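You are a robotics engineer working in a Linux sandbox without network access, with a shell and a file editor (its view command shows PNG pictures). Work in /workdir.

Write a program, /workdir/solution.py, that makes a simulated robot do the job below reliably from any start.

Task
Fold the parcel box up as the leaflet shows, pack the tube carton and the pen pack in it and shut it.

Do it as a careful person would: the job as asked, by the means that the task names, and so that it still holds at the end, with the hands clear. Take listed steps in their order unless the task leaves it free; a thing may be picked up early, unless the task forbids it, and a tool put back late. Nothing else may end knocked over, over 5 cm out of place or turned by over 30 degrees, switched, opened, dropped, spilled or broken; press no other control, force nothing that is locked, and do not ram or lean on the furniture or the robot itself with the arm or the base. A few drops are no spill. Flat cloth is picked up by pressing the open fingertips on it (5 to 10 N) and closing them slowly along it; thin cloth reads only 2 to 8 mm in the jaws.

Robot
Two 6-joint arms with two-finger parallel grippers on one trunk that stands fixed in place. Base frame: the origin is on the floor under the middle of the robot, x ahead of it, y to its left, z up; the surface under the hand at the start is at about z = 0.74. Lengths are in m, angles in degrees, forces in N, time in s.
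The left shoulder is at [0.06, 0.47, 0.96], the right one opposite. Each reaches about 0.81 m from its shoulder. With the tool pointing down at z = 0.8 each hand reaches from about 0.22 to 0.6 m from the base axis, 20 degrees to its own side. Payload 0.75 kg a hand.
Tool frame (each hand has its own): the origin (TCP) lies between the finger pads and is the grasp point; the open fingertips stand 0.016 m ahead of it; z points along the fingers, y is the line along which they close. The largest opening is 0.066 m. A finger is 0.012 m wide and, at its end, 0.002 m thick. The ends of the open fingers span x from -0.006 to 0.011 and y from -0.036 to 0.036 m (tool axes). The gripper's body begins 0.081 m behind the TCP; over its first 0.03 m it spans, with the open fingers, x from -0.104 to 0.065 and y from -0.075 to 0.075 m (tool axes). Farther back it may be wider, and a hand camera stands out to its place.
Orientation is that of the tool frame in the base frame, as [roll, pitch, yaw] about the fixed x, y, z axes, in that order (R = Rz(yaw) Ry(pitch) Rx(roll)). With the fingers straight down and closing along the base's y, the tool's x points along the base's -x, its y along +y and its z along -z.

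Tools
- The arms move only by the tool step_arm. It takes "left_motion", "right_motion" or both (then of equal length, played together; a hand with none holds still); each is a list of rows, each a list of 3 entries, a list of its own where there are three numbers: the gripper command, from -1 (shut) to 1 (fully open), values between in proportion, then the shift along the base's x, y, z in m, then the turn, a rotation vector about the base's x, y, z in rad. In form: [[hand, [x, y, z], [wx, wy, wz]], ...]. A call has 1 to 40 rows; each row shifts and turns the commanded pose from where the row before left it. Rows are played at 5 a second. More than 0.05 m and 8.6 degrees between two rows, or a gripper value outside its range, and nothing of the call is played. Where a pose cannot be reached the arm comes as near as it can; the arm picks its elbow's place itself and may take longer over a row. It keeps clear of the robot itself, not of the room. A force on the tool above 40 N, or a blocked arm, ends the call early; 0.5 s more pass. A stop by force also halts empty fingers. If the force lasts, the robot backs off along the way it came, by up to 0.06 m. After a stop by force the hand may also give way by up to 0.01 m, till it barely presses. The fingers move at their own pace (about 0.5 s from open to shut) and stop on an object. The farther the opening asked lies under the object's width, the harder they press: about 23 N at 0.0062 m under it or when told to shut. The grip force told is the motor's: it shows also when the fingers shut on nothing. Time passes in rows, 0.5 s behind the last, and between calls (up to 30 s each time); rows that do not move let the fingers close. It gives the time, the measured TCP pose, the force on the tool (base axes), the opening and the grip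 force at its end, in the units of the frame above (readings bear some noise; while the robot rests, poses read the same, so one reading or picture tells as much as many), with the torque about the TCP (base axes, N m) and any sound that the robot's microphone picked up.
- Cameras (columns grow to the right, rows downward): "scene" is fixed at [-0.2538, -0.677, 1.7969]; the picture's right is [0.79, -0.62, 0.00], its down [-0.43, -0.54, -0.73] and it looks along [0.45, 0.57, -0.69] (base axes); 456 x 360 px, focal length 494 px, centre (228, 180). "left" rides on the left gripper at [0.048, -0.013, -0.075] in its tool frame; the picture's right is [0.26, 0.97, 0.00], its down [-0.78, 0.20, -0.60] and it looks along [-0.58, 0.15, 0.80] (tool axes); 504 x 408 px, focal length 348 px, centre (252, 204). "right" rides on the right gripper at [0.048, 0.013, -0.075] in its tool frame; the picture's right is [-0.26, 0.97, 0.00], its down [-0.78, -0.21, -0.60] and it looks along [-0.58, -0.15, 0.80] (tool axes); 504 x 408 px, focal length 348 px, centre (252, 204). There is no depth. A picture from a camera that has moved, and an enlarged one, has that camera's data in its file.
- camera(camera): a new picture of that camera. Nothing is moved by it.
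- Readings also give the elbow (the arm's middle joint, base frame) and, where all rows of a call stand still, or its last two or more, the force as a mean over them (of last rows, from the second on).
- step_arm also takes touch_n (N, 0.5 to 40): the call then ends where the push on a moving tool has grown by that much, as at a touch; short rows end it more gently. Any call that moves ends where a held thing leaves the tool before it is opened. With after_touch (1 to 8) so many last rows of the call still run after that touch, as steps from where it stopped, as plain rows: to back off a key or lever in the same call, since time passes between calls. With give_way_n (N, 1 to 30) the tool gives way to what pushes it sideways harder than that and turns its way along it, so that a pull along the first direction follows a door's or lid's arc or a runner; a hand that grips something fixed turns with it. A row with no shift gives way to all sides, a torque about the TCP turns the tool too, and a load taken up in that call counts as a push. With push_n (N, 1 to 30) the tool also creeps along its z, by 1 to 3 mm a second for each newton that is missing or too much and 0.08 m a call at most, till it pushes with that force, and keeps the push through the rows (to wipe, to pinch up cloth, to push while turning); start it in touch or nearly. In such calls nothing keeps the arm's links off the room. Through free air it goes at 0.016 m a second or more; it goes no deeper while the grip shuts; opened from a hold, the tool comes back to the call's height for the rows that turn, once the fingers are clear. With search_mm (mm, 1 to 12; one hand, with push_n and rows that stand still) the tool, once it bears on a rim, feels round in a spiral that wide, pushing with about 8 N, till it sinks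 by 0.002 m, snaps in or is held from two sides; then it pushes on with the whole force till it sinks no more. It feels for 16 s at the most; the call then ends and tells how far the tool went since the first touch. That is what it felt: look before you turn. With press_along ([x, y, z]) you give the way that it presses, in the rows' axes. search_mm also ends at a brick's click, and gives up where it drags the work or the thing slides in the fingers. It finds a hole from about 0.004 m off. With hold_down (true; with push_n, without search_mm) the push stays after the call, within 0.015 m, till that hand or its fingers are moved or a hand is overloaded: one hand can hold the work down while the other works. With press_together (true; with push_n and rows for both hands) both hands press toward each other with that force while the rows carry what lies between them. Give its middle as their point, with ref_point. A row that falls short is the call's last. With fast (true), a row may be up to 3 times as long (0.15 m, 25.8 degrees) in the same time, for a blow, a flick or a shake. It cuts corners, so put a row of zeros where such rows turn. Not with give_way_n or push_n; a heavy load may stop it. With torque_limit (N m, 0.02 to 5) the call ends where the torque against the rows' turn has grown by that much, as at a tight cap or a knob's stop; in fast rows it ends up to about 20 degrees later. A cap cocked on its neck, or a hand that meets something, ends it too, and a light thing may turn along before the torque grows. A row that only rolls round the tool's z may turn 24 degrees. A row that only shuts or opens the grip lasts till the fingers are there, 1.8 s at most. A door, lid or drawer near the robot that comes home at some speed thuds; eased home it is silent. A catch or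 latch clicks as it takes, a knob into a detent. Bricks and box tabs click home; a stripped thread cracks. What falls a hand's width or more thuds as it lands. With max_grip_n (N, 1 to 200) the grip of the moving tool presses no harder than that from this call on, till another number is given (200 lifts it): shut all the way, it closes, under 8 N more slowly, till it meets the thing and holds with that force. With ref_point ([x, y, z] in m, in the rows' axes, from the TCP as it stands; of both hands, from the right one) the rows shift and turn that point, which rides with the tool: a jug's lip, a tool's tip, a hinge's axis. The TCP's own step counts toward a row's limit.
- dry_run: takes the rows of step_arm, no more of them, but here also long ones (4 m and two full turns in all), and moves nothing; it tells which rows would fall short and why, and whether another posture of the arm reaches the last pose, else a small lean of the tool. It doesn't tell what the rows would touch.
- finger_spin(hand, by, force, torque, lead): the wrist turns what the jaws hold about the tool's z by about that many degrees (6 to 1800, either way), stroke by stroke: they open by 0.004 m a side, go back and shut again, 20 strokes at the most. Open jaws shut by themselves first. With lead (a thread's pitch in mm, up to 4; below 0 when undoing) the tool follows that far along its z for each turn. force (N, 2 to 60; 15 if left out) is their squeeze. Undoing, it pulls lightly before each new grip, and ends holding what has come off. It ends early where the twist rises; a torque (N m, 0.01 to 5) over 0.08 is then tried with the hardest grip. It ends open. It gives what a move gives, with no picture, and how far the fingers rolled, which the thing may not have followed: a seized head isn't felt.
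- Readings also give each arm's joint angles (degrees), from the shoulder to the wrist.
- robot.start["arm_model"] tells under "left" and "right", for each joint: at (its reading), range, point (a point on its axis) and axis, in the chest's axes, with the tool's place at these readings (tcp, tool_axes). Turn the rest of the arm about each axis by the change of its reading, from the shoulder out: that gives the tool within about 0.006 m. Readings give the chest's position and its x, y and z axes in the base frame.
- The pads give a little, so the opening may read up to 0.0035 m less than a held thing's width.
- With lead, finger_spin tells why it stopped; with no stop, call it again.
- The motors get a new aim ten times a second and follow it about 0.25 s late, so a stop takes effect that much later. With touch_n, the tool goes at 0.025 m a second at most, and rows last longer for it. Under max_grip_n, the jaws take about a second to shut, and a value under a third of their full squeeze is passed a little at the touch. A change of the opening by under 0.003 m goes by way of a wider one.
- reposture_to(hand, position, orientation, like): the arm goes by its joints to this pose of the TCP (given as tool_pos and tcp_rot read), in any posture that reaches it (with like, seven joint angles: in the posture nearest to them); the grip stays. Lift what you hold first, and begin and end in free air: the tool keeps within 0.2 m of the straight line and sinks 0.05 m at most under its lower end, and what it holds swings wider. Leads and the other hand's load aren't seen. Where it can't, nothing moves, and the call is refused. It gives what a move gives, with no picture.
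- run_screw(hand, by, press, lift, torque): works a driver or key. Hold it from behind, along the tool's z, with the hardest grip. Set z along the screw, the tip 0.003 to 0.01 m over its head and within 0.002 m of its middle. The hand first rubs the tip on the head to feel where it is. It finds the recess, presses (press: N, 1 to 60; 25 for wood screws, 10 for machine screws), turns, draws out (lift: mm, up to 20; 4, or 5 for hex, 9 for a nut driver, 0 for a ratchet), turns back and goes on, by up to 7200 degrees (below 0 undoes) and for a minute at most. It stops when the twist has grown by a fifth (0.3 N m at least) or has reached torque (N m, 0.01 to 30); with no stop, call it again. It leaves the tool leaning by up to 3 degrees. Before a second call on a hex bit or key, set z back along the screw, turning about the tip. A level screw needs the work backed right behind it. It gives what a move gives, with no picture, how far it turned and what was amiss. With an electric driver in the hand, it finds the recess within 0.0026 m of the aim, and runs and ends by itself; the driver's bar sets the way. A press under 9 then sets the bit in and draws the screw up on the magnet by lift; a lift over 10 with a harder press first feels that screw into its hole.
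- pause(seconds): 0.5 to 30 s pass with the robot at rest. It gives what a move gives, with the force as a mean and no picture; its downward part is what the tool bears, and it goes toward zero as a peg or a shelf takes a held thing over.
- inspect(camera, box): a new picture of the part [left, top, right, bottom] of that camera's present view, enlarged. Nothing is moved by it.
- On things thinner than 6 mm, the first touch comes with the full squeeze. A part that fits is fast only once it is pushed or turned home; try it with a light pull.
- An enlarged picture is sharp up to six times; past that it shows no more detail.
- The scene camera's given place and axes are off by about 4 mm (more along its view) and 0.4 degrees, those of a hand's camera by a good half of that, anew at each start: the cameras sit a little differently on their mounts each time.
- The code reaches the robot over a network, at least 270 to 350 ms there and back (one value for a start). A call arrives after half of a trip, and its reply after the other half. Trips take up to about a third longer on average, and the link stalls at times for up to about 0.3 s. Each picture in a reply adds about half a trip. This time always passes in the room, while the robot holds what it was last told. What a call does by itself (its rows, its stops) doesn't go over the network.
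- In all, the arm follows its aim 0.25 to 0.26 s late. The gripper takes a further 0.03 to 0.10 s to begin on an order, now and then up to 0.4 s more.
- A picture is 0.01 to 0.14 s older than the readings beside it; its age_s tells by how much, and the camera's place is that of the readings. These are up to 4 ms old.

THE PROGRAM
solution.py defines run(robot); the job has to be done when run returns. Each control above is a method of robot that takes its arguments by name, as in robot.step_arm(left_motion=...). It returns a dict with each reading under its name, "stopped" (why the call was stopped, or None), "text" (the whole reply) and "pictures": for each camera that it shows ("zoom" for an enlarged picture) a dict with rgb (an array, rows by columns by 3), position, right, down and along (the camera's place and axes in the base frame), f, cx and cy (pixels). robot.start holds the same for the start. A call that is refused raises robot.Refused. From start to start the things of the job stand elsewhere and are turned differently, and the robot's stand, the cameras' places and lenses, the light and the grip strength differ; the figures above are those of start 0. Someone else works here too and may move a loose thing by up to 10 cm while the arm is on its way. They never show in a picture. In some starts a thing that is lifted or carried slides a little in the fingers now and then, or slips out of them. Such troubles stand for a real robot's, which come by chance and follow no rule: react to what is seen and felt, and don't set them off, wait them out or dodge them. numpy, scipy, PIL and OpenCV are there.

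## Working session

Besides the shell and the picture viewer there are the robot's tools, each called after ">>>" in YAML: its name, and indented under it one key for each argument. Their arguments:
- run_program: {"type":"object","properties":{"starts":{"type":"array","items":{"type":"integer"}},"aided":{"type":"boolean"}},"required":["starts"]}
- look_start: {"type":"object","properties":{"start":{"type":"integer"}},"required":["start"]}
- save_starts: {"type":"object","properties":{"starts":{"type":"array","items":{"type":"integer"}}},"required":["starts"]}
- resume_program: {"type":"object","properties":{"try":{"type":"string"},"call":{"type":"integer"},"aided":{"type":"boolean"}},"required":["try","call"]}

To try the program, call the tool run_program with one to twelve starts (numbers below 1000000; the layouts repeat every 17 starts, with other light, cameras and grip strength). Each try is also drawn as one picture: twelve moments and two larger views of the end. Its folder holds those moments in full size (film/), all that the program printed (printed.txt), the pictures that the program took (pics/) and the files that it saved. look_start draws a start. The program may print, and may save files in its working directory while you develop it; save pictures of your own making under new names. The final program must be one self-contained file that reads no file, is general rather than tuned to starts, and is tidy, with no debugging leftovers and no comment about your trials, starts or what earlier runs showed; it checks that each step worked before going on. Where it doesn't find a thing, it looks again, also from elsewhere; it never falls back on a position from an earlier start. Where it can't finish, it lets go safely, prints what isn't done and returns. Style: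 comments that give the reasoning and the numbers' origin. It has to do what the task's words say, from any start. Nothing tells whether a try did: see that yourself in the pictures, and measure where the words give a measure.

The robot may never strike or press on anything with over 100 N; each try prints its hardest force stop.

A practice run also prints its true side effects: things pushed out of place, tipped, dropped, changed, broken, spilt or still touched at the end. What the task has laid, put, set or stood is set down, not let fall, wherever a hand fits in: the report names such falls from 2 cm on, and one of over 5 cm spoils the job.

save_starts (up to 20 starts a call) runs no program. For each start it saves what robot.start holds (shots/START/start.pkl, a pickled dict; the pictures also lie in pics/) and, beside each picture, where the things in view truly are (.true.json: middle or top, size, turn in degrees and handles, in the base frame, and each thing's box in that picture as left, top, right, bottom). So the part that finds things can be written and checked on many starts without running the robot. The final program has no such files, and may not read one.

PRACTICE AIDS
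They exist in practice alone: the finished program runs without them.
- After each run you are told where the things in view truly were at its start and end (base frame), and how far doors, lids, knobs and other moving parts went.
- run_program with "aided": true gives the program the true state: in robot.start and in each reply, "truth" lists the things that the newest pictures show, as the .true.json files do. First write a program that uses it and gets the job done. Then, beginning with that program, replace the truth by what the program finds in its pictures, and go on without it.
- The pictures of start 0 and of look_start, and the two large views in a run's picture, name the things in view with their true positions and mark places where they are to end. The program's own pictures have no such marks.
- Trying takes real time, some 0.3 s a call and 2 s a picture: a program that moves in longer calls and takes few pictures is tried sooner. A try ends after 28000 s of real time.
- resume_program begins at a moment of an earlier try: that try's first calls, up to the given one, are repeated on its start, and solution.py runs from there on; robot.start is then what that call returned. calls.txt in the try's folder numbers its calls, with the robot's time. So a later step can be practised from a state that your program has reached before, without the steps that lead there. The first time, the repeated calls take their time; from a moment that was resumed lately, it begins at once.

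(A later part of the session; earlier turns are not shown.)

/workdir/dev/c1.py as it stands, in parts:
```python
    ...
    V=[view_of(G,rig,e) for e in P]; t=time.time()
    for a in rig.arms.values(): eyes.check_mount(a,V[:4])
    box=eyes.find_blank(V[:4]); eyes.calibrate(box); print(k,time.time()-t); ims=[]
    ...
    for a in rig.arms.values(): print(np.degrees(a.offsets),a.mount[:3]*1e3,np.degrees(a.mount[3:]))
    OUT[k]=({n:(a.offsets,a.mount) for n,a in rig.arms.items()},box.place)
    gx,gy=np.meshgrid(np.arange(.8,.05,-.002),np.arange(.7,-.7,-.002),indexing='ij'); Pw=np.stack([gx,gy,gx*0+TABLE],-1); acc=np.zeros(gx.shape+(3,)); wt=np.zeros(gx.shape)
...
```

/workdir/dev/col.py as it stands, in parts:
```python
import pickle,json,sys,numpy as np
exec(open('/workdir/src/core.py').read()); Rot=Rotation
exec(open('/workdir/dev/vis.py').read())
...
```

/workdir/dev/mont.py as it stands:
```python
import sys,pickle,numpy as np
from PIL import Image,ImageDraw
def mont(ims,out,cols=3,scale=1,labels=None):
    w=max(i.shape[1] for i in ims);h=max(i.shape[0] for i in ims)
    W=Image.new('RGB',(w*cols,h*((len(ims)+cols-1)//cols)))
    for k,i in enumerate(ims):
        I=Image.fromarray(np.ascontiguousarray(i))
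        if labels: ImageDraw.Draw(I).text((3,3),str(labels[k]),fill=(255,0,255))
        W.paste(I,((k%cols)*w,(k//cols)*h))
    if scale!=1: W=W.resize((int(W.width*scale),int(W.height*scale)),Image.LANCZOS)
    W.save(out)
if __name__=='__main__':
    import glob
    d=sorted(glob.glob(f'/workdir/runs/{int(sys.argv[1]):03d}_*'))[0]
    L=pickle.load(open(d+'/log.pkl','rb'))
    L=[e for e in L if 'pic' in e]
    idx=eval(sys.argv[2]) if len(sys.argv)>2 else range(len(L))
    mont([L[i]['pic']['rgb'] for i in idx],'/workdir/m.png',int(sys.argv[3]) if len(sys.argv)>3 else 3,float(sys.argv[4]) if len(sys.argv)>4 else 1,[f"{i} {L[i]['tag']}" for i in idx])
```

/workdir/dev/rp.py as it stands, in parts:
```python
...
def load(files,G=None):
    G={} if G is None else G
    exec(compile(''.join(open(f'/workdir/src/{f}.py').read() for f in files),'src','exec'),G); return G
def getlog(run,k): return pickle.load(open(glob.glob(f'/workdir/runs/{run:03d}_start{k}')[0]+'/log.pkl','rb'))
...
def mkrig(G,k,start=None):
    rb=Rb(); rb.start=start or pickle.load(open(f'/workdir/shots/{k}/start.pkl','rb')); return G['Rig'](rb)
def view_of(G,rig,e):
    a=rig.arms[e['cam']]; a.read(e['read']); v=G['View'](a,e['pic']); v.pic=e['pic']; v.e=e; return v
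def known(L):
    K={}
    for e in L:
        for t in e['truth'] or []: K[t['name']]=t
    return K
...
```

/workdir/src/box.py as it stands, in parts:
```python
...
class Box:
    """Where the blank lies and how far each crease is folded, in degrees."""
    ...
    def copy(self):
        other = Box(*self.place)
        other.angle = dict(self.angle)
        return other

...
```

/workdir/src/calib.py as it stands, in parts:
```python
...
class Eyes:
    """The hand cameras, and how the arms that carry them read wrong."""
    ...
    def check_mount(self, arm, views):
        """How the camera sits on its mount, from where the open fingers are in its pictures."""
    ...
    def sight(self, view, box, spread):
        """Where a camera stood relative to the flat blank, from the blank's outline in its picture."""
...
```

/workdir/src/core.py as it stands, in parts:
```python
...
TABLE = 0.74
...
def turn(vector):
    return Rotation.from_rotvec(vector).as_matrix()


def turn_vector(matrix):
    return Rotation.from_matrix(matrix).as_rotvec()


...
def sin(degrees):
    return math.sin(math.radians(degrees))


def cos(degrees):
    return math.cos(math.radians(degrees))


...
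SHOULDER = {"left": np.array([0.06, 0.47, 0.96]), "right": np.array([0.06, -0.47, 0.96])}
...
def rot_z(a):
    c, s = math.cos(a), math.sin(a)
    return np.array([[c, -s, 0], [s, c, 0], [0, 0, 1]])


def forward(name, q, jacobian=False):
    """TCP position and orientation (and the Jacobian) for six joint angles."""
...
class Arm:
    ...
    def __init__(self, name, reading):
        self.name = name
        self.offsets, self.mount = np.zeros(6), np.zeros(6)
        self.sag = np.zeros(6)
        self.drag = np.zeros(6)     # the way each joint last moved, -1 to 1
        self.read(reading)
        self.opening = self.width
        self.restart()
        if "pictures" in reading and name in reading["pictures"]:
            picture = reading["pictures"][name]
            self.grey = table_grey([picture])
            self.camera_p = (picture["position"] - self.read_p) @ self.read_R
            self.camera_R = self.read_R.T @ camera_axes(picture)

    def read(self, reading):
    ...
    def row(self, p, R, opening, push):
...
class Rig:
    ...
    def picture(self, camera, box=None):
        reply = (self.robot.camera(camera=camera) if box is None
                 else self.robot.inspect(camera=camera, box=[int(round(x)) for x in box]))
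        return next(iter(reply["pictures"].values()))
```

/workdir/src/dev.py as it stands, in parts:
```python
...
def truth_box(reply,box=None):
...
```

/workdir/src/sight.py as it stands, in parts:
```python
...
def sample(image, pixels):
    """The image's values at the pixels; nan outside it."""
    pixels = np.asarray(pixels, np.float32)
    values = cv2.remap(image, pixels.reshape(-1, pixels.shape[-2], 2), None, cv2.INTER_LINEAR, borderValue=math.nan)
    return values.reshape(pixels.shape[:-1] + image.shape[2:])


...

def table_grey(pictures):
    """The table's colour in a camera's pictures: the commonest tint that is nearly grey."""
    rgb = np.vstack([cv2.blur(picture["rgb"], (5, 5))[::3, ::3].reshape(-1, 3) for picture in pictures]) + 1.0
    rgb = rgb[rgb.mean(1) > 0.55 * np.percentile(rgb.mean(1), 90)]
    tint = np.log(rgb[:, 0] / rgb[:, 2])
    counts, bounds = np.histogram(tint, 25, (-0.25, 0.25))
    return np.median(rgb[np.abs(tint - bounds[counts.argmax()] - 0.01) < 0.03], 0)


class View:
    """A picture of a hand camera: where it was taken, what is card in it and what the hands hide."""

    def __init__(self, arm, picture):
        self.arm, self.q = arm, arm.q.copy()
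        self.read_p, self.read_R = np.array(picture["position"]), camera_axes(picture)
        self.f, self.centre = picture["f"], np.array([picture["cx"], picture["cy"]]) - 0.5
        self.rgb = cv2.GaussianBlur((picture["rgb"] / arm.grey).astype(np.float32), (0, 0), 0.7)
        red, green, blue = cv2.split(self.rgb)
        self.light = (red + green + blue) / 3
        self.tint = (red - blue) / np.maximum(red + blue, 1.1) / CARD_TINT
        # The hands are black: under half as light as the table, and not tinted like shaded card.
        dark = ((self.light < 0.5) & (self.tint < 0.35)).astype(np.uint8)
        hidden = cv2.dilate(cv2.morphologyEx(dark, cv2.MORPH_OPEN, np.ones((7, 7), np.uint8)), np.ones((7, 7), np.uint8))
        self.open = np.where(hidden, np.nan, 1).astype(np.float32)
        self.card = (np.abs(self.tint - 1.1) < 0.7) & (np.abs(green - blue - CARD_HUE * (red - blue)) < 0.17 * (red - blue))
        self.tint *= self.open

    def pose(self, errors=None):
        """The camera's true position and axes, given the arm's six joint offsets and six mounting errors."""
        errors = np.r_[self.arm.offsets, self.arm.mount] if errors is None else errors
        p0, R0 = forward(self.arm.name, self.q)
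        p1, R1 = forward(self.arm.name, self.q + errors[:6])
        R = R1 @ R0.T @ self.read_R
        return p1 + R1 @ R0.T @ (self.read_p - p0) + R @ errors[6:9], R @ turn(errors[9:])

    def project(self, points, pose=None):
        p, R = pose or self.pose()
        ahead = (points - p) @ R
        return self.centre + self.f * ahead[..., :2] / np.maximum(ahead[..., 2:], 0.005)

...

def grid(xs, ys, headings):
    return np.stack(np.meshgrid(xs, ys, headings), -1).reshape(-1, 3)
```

View /workdir/m.png

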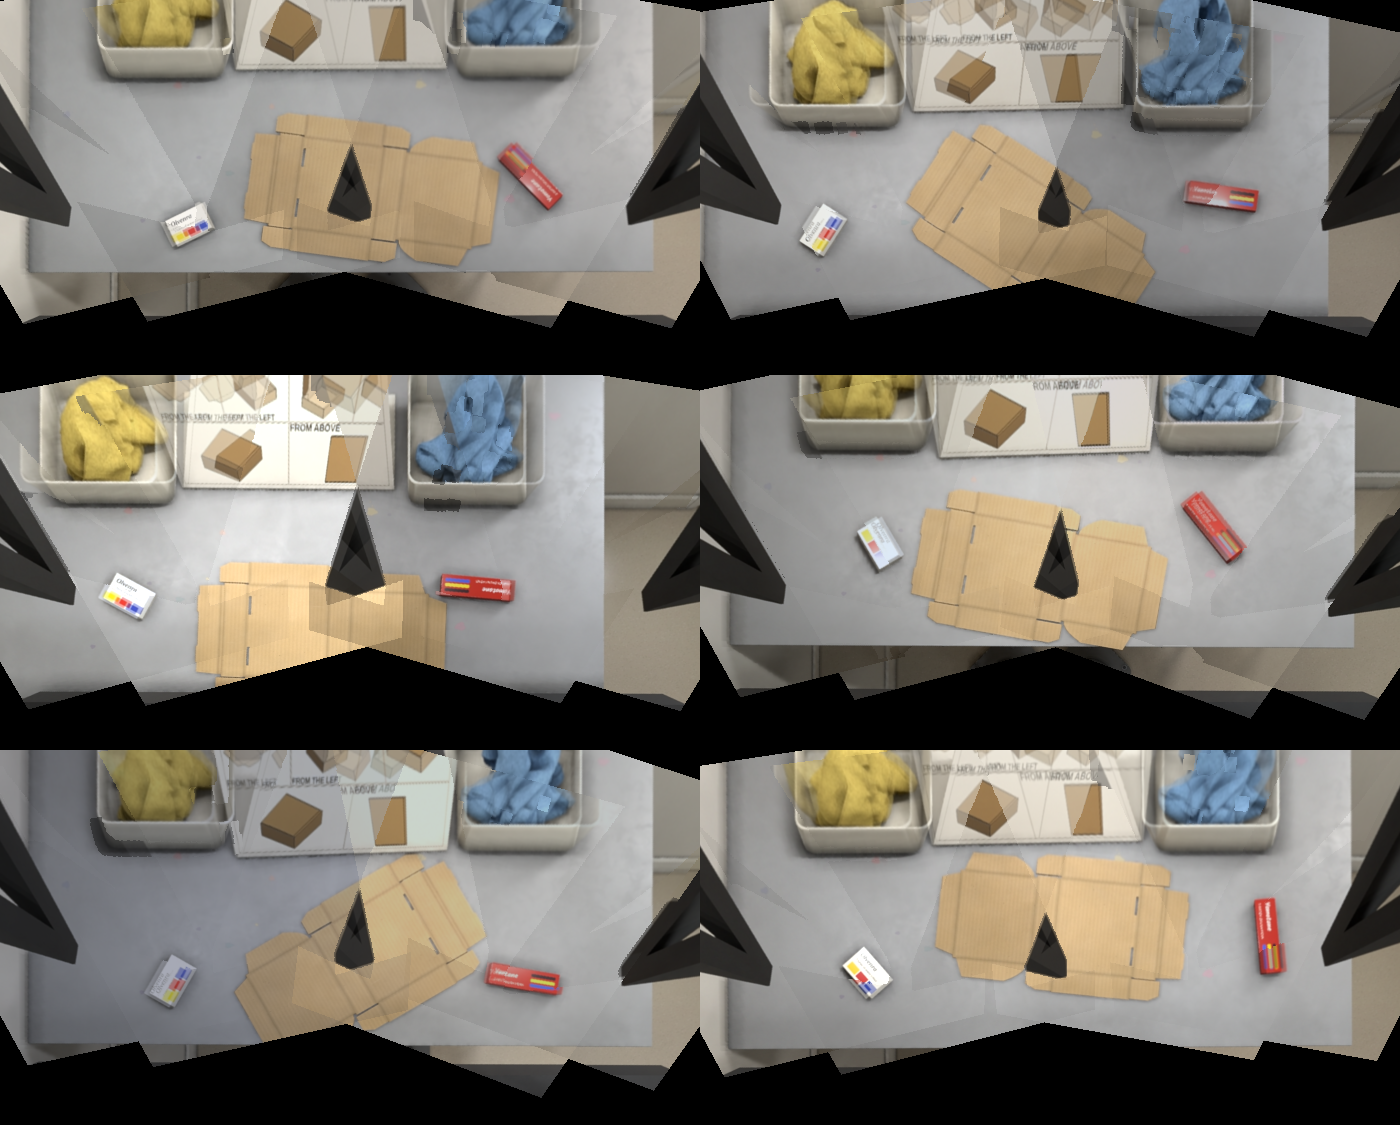

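```bash
cd /workdir; python3 - <<'E'
s=open('src/sight.py').read()
a=s.index("def table_grey"); b=s.index("class View")
s=s[:a]+'''def table_grey(views):
    """The table's colour in a camera's pictures: the commonest tint there that is nearly grey."""
    spots = grid(np.arange(0.3, 0.55, 0.005), np.arange(-0.5, 0.5, 0.005), [TABLE])
    rgb = np.vstack([sample(view.rgb * view.arm.grey * view.open[..., None], view.project(spots)) for view in views])
    rgb = rgb[rgb.min(1) > 0]
    tint = np.log(rgb[:, 0] / rgb[:, 2])
    counts, bounds = np.histogram(tint, 25, (-0.25, 0.25))
    grey = np.median(rgb[np.abs(tint - bounds[counts.argmax()] - 0.01) < 0.03], 0)
    return grey / grey.mean()


def grid(xs, ys, zs):
    return np.stack(np.meshgrid(xs, ys, zs), -1).reshape(-1, 3)


'''+s[b:]
s=s[:s.rindex("\n\ndef grid(")]
s=s.replace('''        self.arm, self.q = arm, arm.q.copy()
''','''        self.arm, self.q, self.picture = arm, arm.q.copy(), picture
''').replace('''        self.rgb = cv2.GaussianBlur((picture["rgb"] / arm.grey).astype(np.float32), (0, 0), 0.7)
''','''        self.develop()

    def develop(self):
        rgb = cv2.GaussianBlur((self.picture["rgb"] / self.arm.grey).astype(np.float32), (0, 0), 0.7)
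        # The exposure changes; table and card are about equally light and fill most of a picture.
        self.rgb = rgb / np.float32(np.percentile(rgb.mean(2), 75))
''')
open('src/sight.py','w').write(s)
s=open('src/core.py').read()
s=s.replace("self.grey = table_grey([picture])","self.grey = np.ones(3)")
open('src/core.py','w').write(s)
s=open('dev/c1.py').read()
s=s.replace("    for a in rig.arms.values(): eyes.check_mount","    for a in rig.arms.values(): a.grey=table_grey([v for v in V[:4] if v.arm is a]).astype(np.float32); print(a.grey)\n    [v.develop() for v in V]\n    for a in rig.arms.values(): eyes.check_mount")
s=s.replace("(a.offsets,a.mount) for n,a","(a.offsets,a.mount,a.grey) for n,a")
open('dev/c1.py','w').write(s)
E
cd dev; python3 c1.py 1 4 10 13 15 16 | grep -v "^\[(" | cut -c1-150 | grep -v mount | awk 'length<30 || /^res/'
cat >> rp.py <<'E'
def calibrated(G,k,run=63):
    L=getlog(run,k); rig=mkrig(G,k); C,pl=pickle.load(open('/workdir/cal63.pkl','rb'))[k]
    for n,a in rig.arms.items(): a.offsets,a.mount,a.grey=C[n]
    return L,rig,[view_of(G,rig,e) for e in L if 'pic' in e],pl
E
cat > i1.py <<'E'
from rp import *
G=load(['core','box','sight','calib','fold','dev']); globals().update({k:v for k,v in G.items() if k[0]!='_' and k not in('load',)})
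ims=[]
for k in (1,4,10,13,15,16):
    L,rig,V,pl=calibrated(G,k); K=known(L)
    for name,i in(('tube carton',0),('tube carton',2),('pen pack',1)):
        t=K[name]; gx,gy=np.meshgrid(np.arange(-90,90,.4),np.arange(45,-45,-.4)); P=np.stack([gx,gy,gx*0],-1)/1e3@rot_z(np.radians(t['yaw'])).T+[*t['centre'][:2],TABLE+t['size'][2]]
        ims.append(np.clip(np.nan_to_num(sample(V[i].rgb,V[i].project(P)))*170,0,255).astype(np.uint8))
mont(ims,'/workdir/m.png',3)
E
python3 i1.py
```

```text
[0.98 1.   1.01]
[0.99 0.99 1.02]
1 2.04097843170166
res [0.89 0.97 1.07 0.94 0.96 1.36 1.23 1.34 1.05 0.96 1.11 1.28 1.3  1.32 1.53 1.31 0.8  0.82 1.05] 1.1400400211644626
place err [ 1.62 -0.8   0.51]
[1.05 1.   0.96]
[1.04 1.   0.96]
4 1.697645664215088
res [0.75 0.75 0.68 0.99 1.14 0.71 1.01 0.69 1.04 0.69 0.31 1.12 0.78 0.44 1.15 0.6  0.64 0.77 0.91] 0.8291129682151896
place err [ 1.05 -1.47 -0.02]
[1.03 1.01 0.96]
[1.03 1.01 0.96]
10 1.4969213008880615
res [0.77 0.98 0.55 0.71 0.57 0.87 0.36 1.26 1.07 0.66 1.09 0.5  0.71 0.94 1.06 0.39 1.14 0.95] 0.8508015283468058
place err [-2.32 -1.13 -0.34]
[1.07 1.   0.93]
[1.   1.02 0.99]
13 1.473327398300171
res [0.72 0.72 0.87 0.45 0.82 0.75 0.72 0.64 0.74 0.51 0.78 0.58 1.16 0.31 1.47 0.78 0.67 0.9  1.52] 0.8491039809795241
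place err [ 2.91 -2.62  0.04]
[1.   1.   0.99]
[1.03 0.98 0.99]
15 1.454491138458252
res [0.56 0.46 0.46 0.8  0.54 0.96 0.6  1.08 0.7  0.52 0.46 0.73 0.76 1.19 1.06 1.21 1.15 0.8 ] 0.8210028614189292
place err [4.54 0.33 0.16]
[1.01 1.   0.99]
[1.03 0.98 0.98]
16 1.5747134685516357
res [0.69 0.47 0.83 0.46 0.54 0.59 1.34 0.7  0.92 0.8  0.86 0.57 0.51 0.26 0.49 0.78 1.22 0.62 0.56] 0.7415153228229582
place err [0.99 1.59 0.32]
```

View /workdir/m.png

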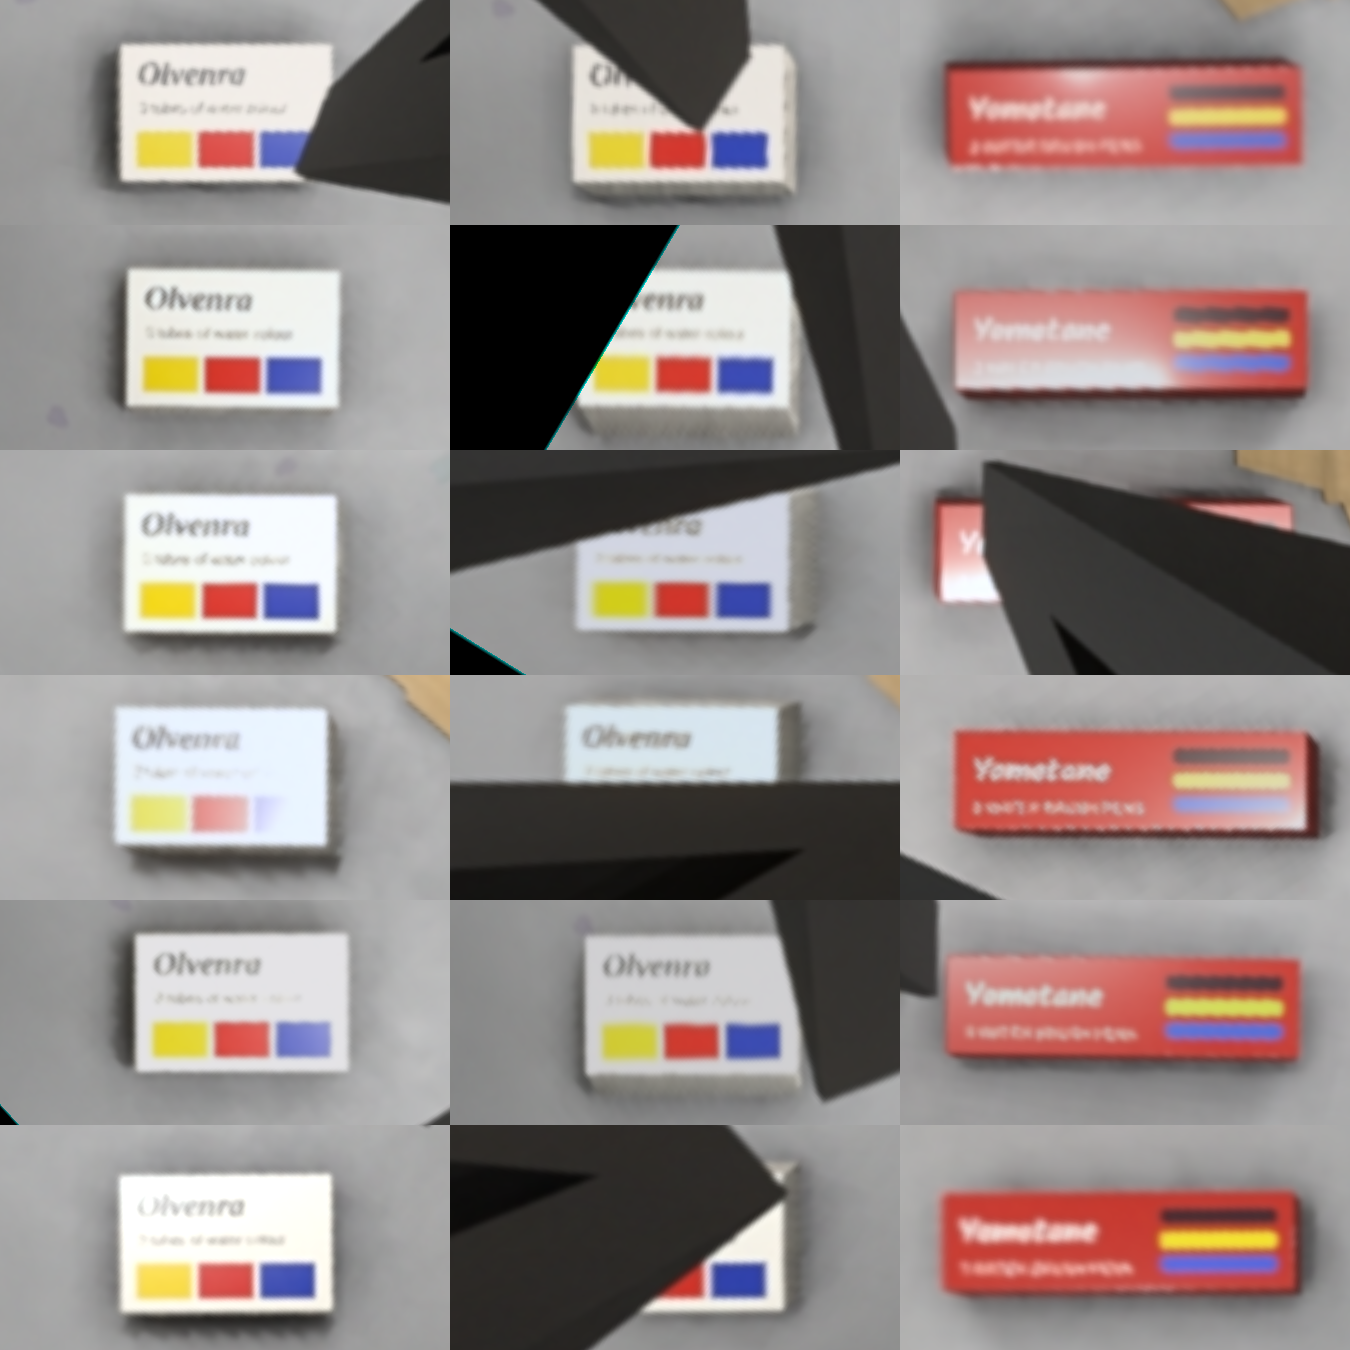

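```bash
cd /workdir; cat >> src/sight.py <<'E'


def from_above(view, xs, ys, height):
    """The picture laid on a level plane `height` above the table: rows along x, columns along y."""
    spots = np.stack(np.meshgrid(xs, ys, [TABLE + height], indexing="ij"), -1)[:, :, 0]
    pixels = view.project(spots)
    return sample(view.rgb, pixels), sample(view.open, pixels)


def lines_across(views, xs, ys):
    """For each x, how strongly the colour changes there all along y: high at the table's edge."""
    changes = []
    for view in views:
        rgb = from_above(view, xs, ys, 0)[0]
        changes.append(np.abs(np.roll(rgb, 2, 0) - np.roll(rgb, -2, 0)).sum(2))
    changes = np.hstack(changes)
    changes[[0, 1, -2, -1]] = np.nan
    return np.array([np.median(row[np.isfinite(row)]) if np.isfinite(row).sum() > 40 else 0 for row in changes])


class Pack:
    """A thing to be packed: its size in mm, its print, and where it was seen last.

    The print is a list of rectangles (x0, x1, y0, y1) with their colour relative to the table's.
    """

    def __init__(self, name, size, colour, patches):
        self.name, self.size = name, np.array(size) / 1000
        self.patches = [((-size[0] / 2, size[0] / 2, -size[1] / 2, size[1] / 2), colour)] + patches
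        self.centre, self.yaw = None, None

    def painted(self, yaw, step):
        """The pack from above on bare table, at `step` metres a pixel."""
        half = round((np.linalg.norm(self.size[:2]) / 2 + 0.004) / step)
        across = np.arange(-half, half + 1) * step * 1000
        x = across[:, None] * math.cos(yaw) + across * math.sin(yaw)
        y = across * math.cos(yaw) - across[:, None] * math.sin(yaw)
        image = np.full(x.shape + (3,), 0.9, np.float32)
        for (x0, x1, y0, y1), colour in self.patches:
            depth = np.minimum(np.minimum(x - x0, x1 - x), np.minimum(y - y0, y1 - y))
            image += np.clip(depth / max(step * 1000, 1.5) + 0.5, 0, 1)[..., None] * (colour - image)
        return image

    def match(self, views, centre, reach, yaws, step, floor):
        """The best match of the print within `reach` (x, y) of `centre`: its score up to 1, place and yaw."""
        rim = len(self.painted(0, step)) // 2
        xs, ys = (middle + step * np.arange(-n - rim, n + rim + 1) for middle, n in zip(centre, (np.array(reach) / step).astype(int)))
        layers = [from_above(view, xs, ys, floor + self.size[2]) for view in views]
        seen = sum(np.nan_to_num(clear) for _, clear in layers)
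        image = (sum(np.nan_to_num(rgb * clear[..., None]) for rgb, clear in layers) + 0.009) / (seen[..., None] + 0.01)
        # Shadows and glare change the lightness, so the hues count twice as much.
        weigh = np.float32(np.eye(3) - 1 / 6)
        best = (-1, centre, 0)
        for yaw in yaws:
            scores = cv2.matchTemplate(image @ weigh, self.painted(yaw, step) @ weigh, cv2.TM_CCOEFF_NORMED)
            i, j = np.unravel_index(scores.argmax(), scores.shape)
            best = max(best, (scores[i, j], np.array([xs[i + rim], ys[j + rim]]), yaw), key=lambda each: each[0])
        return best

    def find(self, views, centre, reach, floor=0.0):
        """Look for the pack in the pictures, and note where it lies if it is there."""
        _, centre, yaw = self.match(views, centre, reach, np.radians(np.arange(0, 360, 8)), 0.003, floor)
        self.score, centre, yaw = self.match(views, centre, (0.008, 0.008), yaw + np.radians(np.arange(-8, 9)), 0.0008, floor)
        if self.score > 0.5:
            self.centre, self.yaw = centre, yaw
        return self.score > 0.5


def packs():
    """The tube carton and the pen pack, with their prints as the cameras show them."""
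    yellow, red, blue = (1.3, 1.2, 0.2), (1.2, 0.3, 0.28), (0.3, 0.38, 1.05)
    return [Pack("tube carton", (85, 55, 19), (1.3, 1.3, 1.3),
                 [((-35.5, -13.5, -22, -8), yellow), ((-11, 11, -22, -8), red), ((13.5, 35.5, -22, -8), blue)]),
            Pack("pen pack", (142, 40, 18), red,
                 [((17, 64, 6.5, 13), (0.3, 0.25, 0.25)), ((17, 64, -3.2, 3.2), yellow), ((17, 64, -13, -6.5), (0.55, 0.6, 1.2))])]
E
cat > dev/i2.py <<'E'
from rp import *
G=load(['core','box','sight','calib','fold','dev']); globals().update({k:v for k,v in G.items() if k[0]!='_' and k not in('load',)})
np.set_printoptions(precision=2,suppress=True)
for k in (1,4,10,13,15,16):
    L,rig,V,pl=calibrated(G,k); K=known(L)
    for p in packs():
        t=time.time(); ok=p.find(V[:4],(.42,0),(.24,.6)); T=K[p.name]
        s2=p.match(V[:4],(.42,-np.sign(T['centre'][1])*.3),(.24,.3),np.radians(np.arange(0,360,8)),.003,0)[0]
        print(k,p.name,round(p.score,2),round(s2,2),(p.centre-T['centre'][:2])*1e3,round((np.degrees(p.yaw)-T['yaw']+180)%360-180,1),round(time.time()-t,1))
    xs=np.arange(.12,.36,.0025); s=lines_across(V[:4],xs,np.arange(-.45,.45,.005)); print('  near',xs[s.argmax()],s.max().round(2),np.median(s).round(2),end=' ')
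    xs=np.arange(.5,.8,.0025); s=lines_across(V[:4],xs,np.arange(-.12,.2,.005)); print('far',xs[np.argmax(s>.25)],s.max().round(2),s[:np.argmax(s>.25)-4].max().round(2))
E
cd dev; python3 i2.py
```

```text
1 tube carton 0.91 0.32 [ 0.6 -0.8] 0.0 0.7
1 pen pack 0.77 0.38 [ 0.6 -1.2] 0.0 0.9
  near 0.2600000000000001 1.02 0.03 far 0.6474999999999969 1.33 0.13
4 tube carton 0.91 0.39 [ 3. -2.] -1.0 0.8
4 pen pack 0.63 0.34 [-0.6 -2. ] 0.0 0.9
  near 0.17500000000000004 0.39 0.03 far 0.5699999999999985 0.96 0.14
10 tube carton 0.92 0.39 [-0.8 -2. ] 0.0 0.8
10 pen pack 0.81 0.4 [-4.6 -2.8] -1.0 0.9
  near 0.18500000000000005 0.33 0.03 far 0.5624999999999987 0.81 0.12
13 tube carton 0.63 0.3 [ 4.6 -2.8] 0.0 0.7
13 pen pack 0.79 0.37 [ 0. -4.] 0.0 0.9
  near 0.2600000000000001 1.52 0.03 far 0.6274999999999973 0.78 0.11
15 tube carton 0.91 0.34 [ 7.8 -0.2] 0.0 0.7
15 pen pack 0.83 0.37 [2.6 1.2] 0.0 0.9
  near 0.17250000000000004 1.63 0.03 far 0.5824999999999982 0.62 0.11
16 tube carton 0.87 0.32 [-1.6  1.2] 0.0 0.7
16 pen pack 0.86 0.34 [2. 2.] 1.0 0.9
  near 0.20750000000000007 0.85 0.02 far 0.6024999999999978 1.08 0.17
```

```bash
cd /workdir/dev; cat > c3.py <<'E'
from rp import *
G=load(['core','box','sight','calib','fold','dev']); globals().update({k:v for k,v in G.items() if k[0]!='_' and k not in('load',)})
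np.set_printoptions(precision=2,suppress=True,linewidth=200); G['print']=lambda *a:None
for k in (1,4,10,13,15,16):
    L,rig,V,pl=calibrated(G,k); eyes=Eyes(rig); arms=list(rig.arms.values()); box=Box(*pl); tb=truth_box({'truth':list(known(L).values())})
    x0=np.concatenate([np.r_[a.offsets,a.mount] for a in arms]+[pl,np.zeros(22)])
    S=[f for f in (eyes.sight(v,box,(.004,.012)) for v in V) if f.matched>25 and f.share>.7]
    for a in arms: eyes.check_mount(a,V[:4])
    def solve(sp,fix):
        def misses(x):
            out=[x[27:]/np.tile(sp,2),(x[24:27]-tb.place)/([.0004,.0004,.005] if fix else .1)]
            for arm,e in zip(arms,x[:24].reshape(2,12)):
                m,w=eyes.mounts[arm]; out+=[e[:6]/OFFSET_SPREAD,w@(e[6:]-m)]
            for f in S:
                i=arms.index(f.view.arm); e=x[12*i:][:12].copy(); b=x[27+11*i:][:11]; n=f.view.arm.name
                Jm=forward(n,f.view.q,True); pt,Rt=forward(n,f.view.q); tau=Jm[:3].T@[0,0,-1.]+Jm[3:].T@np.cross(-.12*Rt[:,2],[0,0,-1.]); e[1:5]+=b[5:9]*tau[1:5]/[.3,.3,.1,.1]
                p,R=f.view.pose(e); T=turn([b[3],b[4],0]); p=SHOULDER[n]+T@(p-SHOULDER[n])+b[:3]+Rt[:,2]*b[9]; R=T@R
                back=rot_z(f.box.place[2]-x[26]); p=back@(p-np.r_[x[24:26],0])+np.r_[f.box.place[:2],0]
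                out.append(f.weight@np.r_[p-f.pose[0],turn_vector(back@R@f.pose[1].T)])
            return np.concatenate(out)
        r=least_squares(misses,x0,x_scale=.01); return r
    z=1e-6; res=[]
    for tag,sp in(('none',[z]*11),('xyz',[.003]*3+[z]*8),('tilt',[z]*3+[.005]*2+[z]*6),('flex',[z]*5+[.005]*4+[z]*2),('all',[.003]*3+[.005]*6+[.002,z])):
        r=solve(sp,0); rf=solve(sp,1); res.append(f"{tag} {2*r.cost:.1f}/{2*rf.cost:.1f}")
    print(k,*res,sep='  '); print('    ',rf.x[27:37]*1e3,rf.x[38:48]*1e3)
E
python3 c3.py
```

```text
1  none 41.2/49.6  xyz 31.9/35.2  tilt 29.8/41.6  flex 37.7/45.4  all 22.5/25.8
     [-1.3  -0.8  -0.62  2.15 -2.99  1.41  1.42  0.58  0.09 -0.61] [-3.55  2.45 -0.08 -1.51 -4.15  1.36 -0.72 -1.14 -3.03  0.39]
4  none 24.5/31.0  xyz 23.2/23.6  tilt 23.2/29.0  flex 22.8/28.7  all 18.5/18.8
     [-1.39  1.5  -1.   -0.68 -2.12  1.85 -0.81 -1.31  0.65  0.2 ] [ 0.23  0.11 -0.38  0.22 -2.93 -0.02 -1.79 -2.39  0.21  1.04]
10  none 23.1/37.5  xyz 20.3/22.4  tilt 20.8/32.9  flex 22.0/35.5  all 16.4/18.2
     [ 1.24  0.57 -1.04 -1.4  -2.12 -0.4  -1.4  -0.2   0.73  0.5 ] [ 2.59  0.62  1.1  -0.99 -0.95 -0.48 -0.45  0.33  0.3   1.51]
13  none 26.2/54.1  xyz 24.9/27.4  tilt 24.5/50.1  flex 25.0/48.2  all 21.3/23.4
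     [-3.16  1.44 -0.8   0.63 -0.99  1.27  1.58  1.49  0.36 -0.44] [-1.52  1.15 -1.06 -0.37 -3.52  1.17 -1.84 -1.57 -1.55  0.55]
15  none 28.9/62.6  xyz 26.6/31.4  tilt 27.1/61.0  flex 26.4/59.7  all 24.0/28.8
     [-3.48 -0.17 -1.27  0.3   0.36  0.38 -2.95 -1.08 -0.58 -0.45] [-4.14 -0.64  0.89  0.56 -2.2   0.34  2.18 -1.55  0.39  0.2 ]
16  none 23.2/30.2  xyz 21.0/21.4  tilt 19.7/24.3  flex 22.0/28.1  all 16.3/16.7
     [ 0.98 -0.09 -0.2   0.88  2.32 -1.73 -0.26  0.08  1.54  0.79] [-2.01 -0.34  0.12  1.87  2.93 -0.33 -0.    1.49  0.97  0.93]
```

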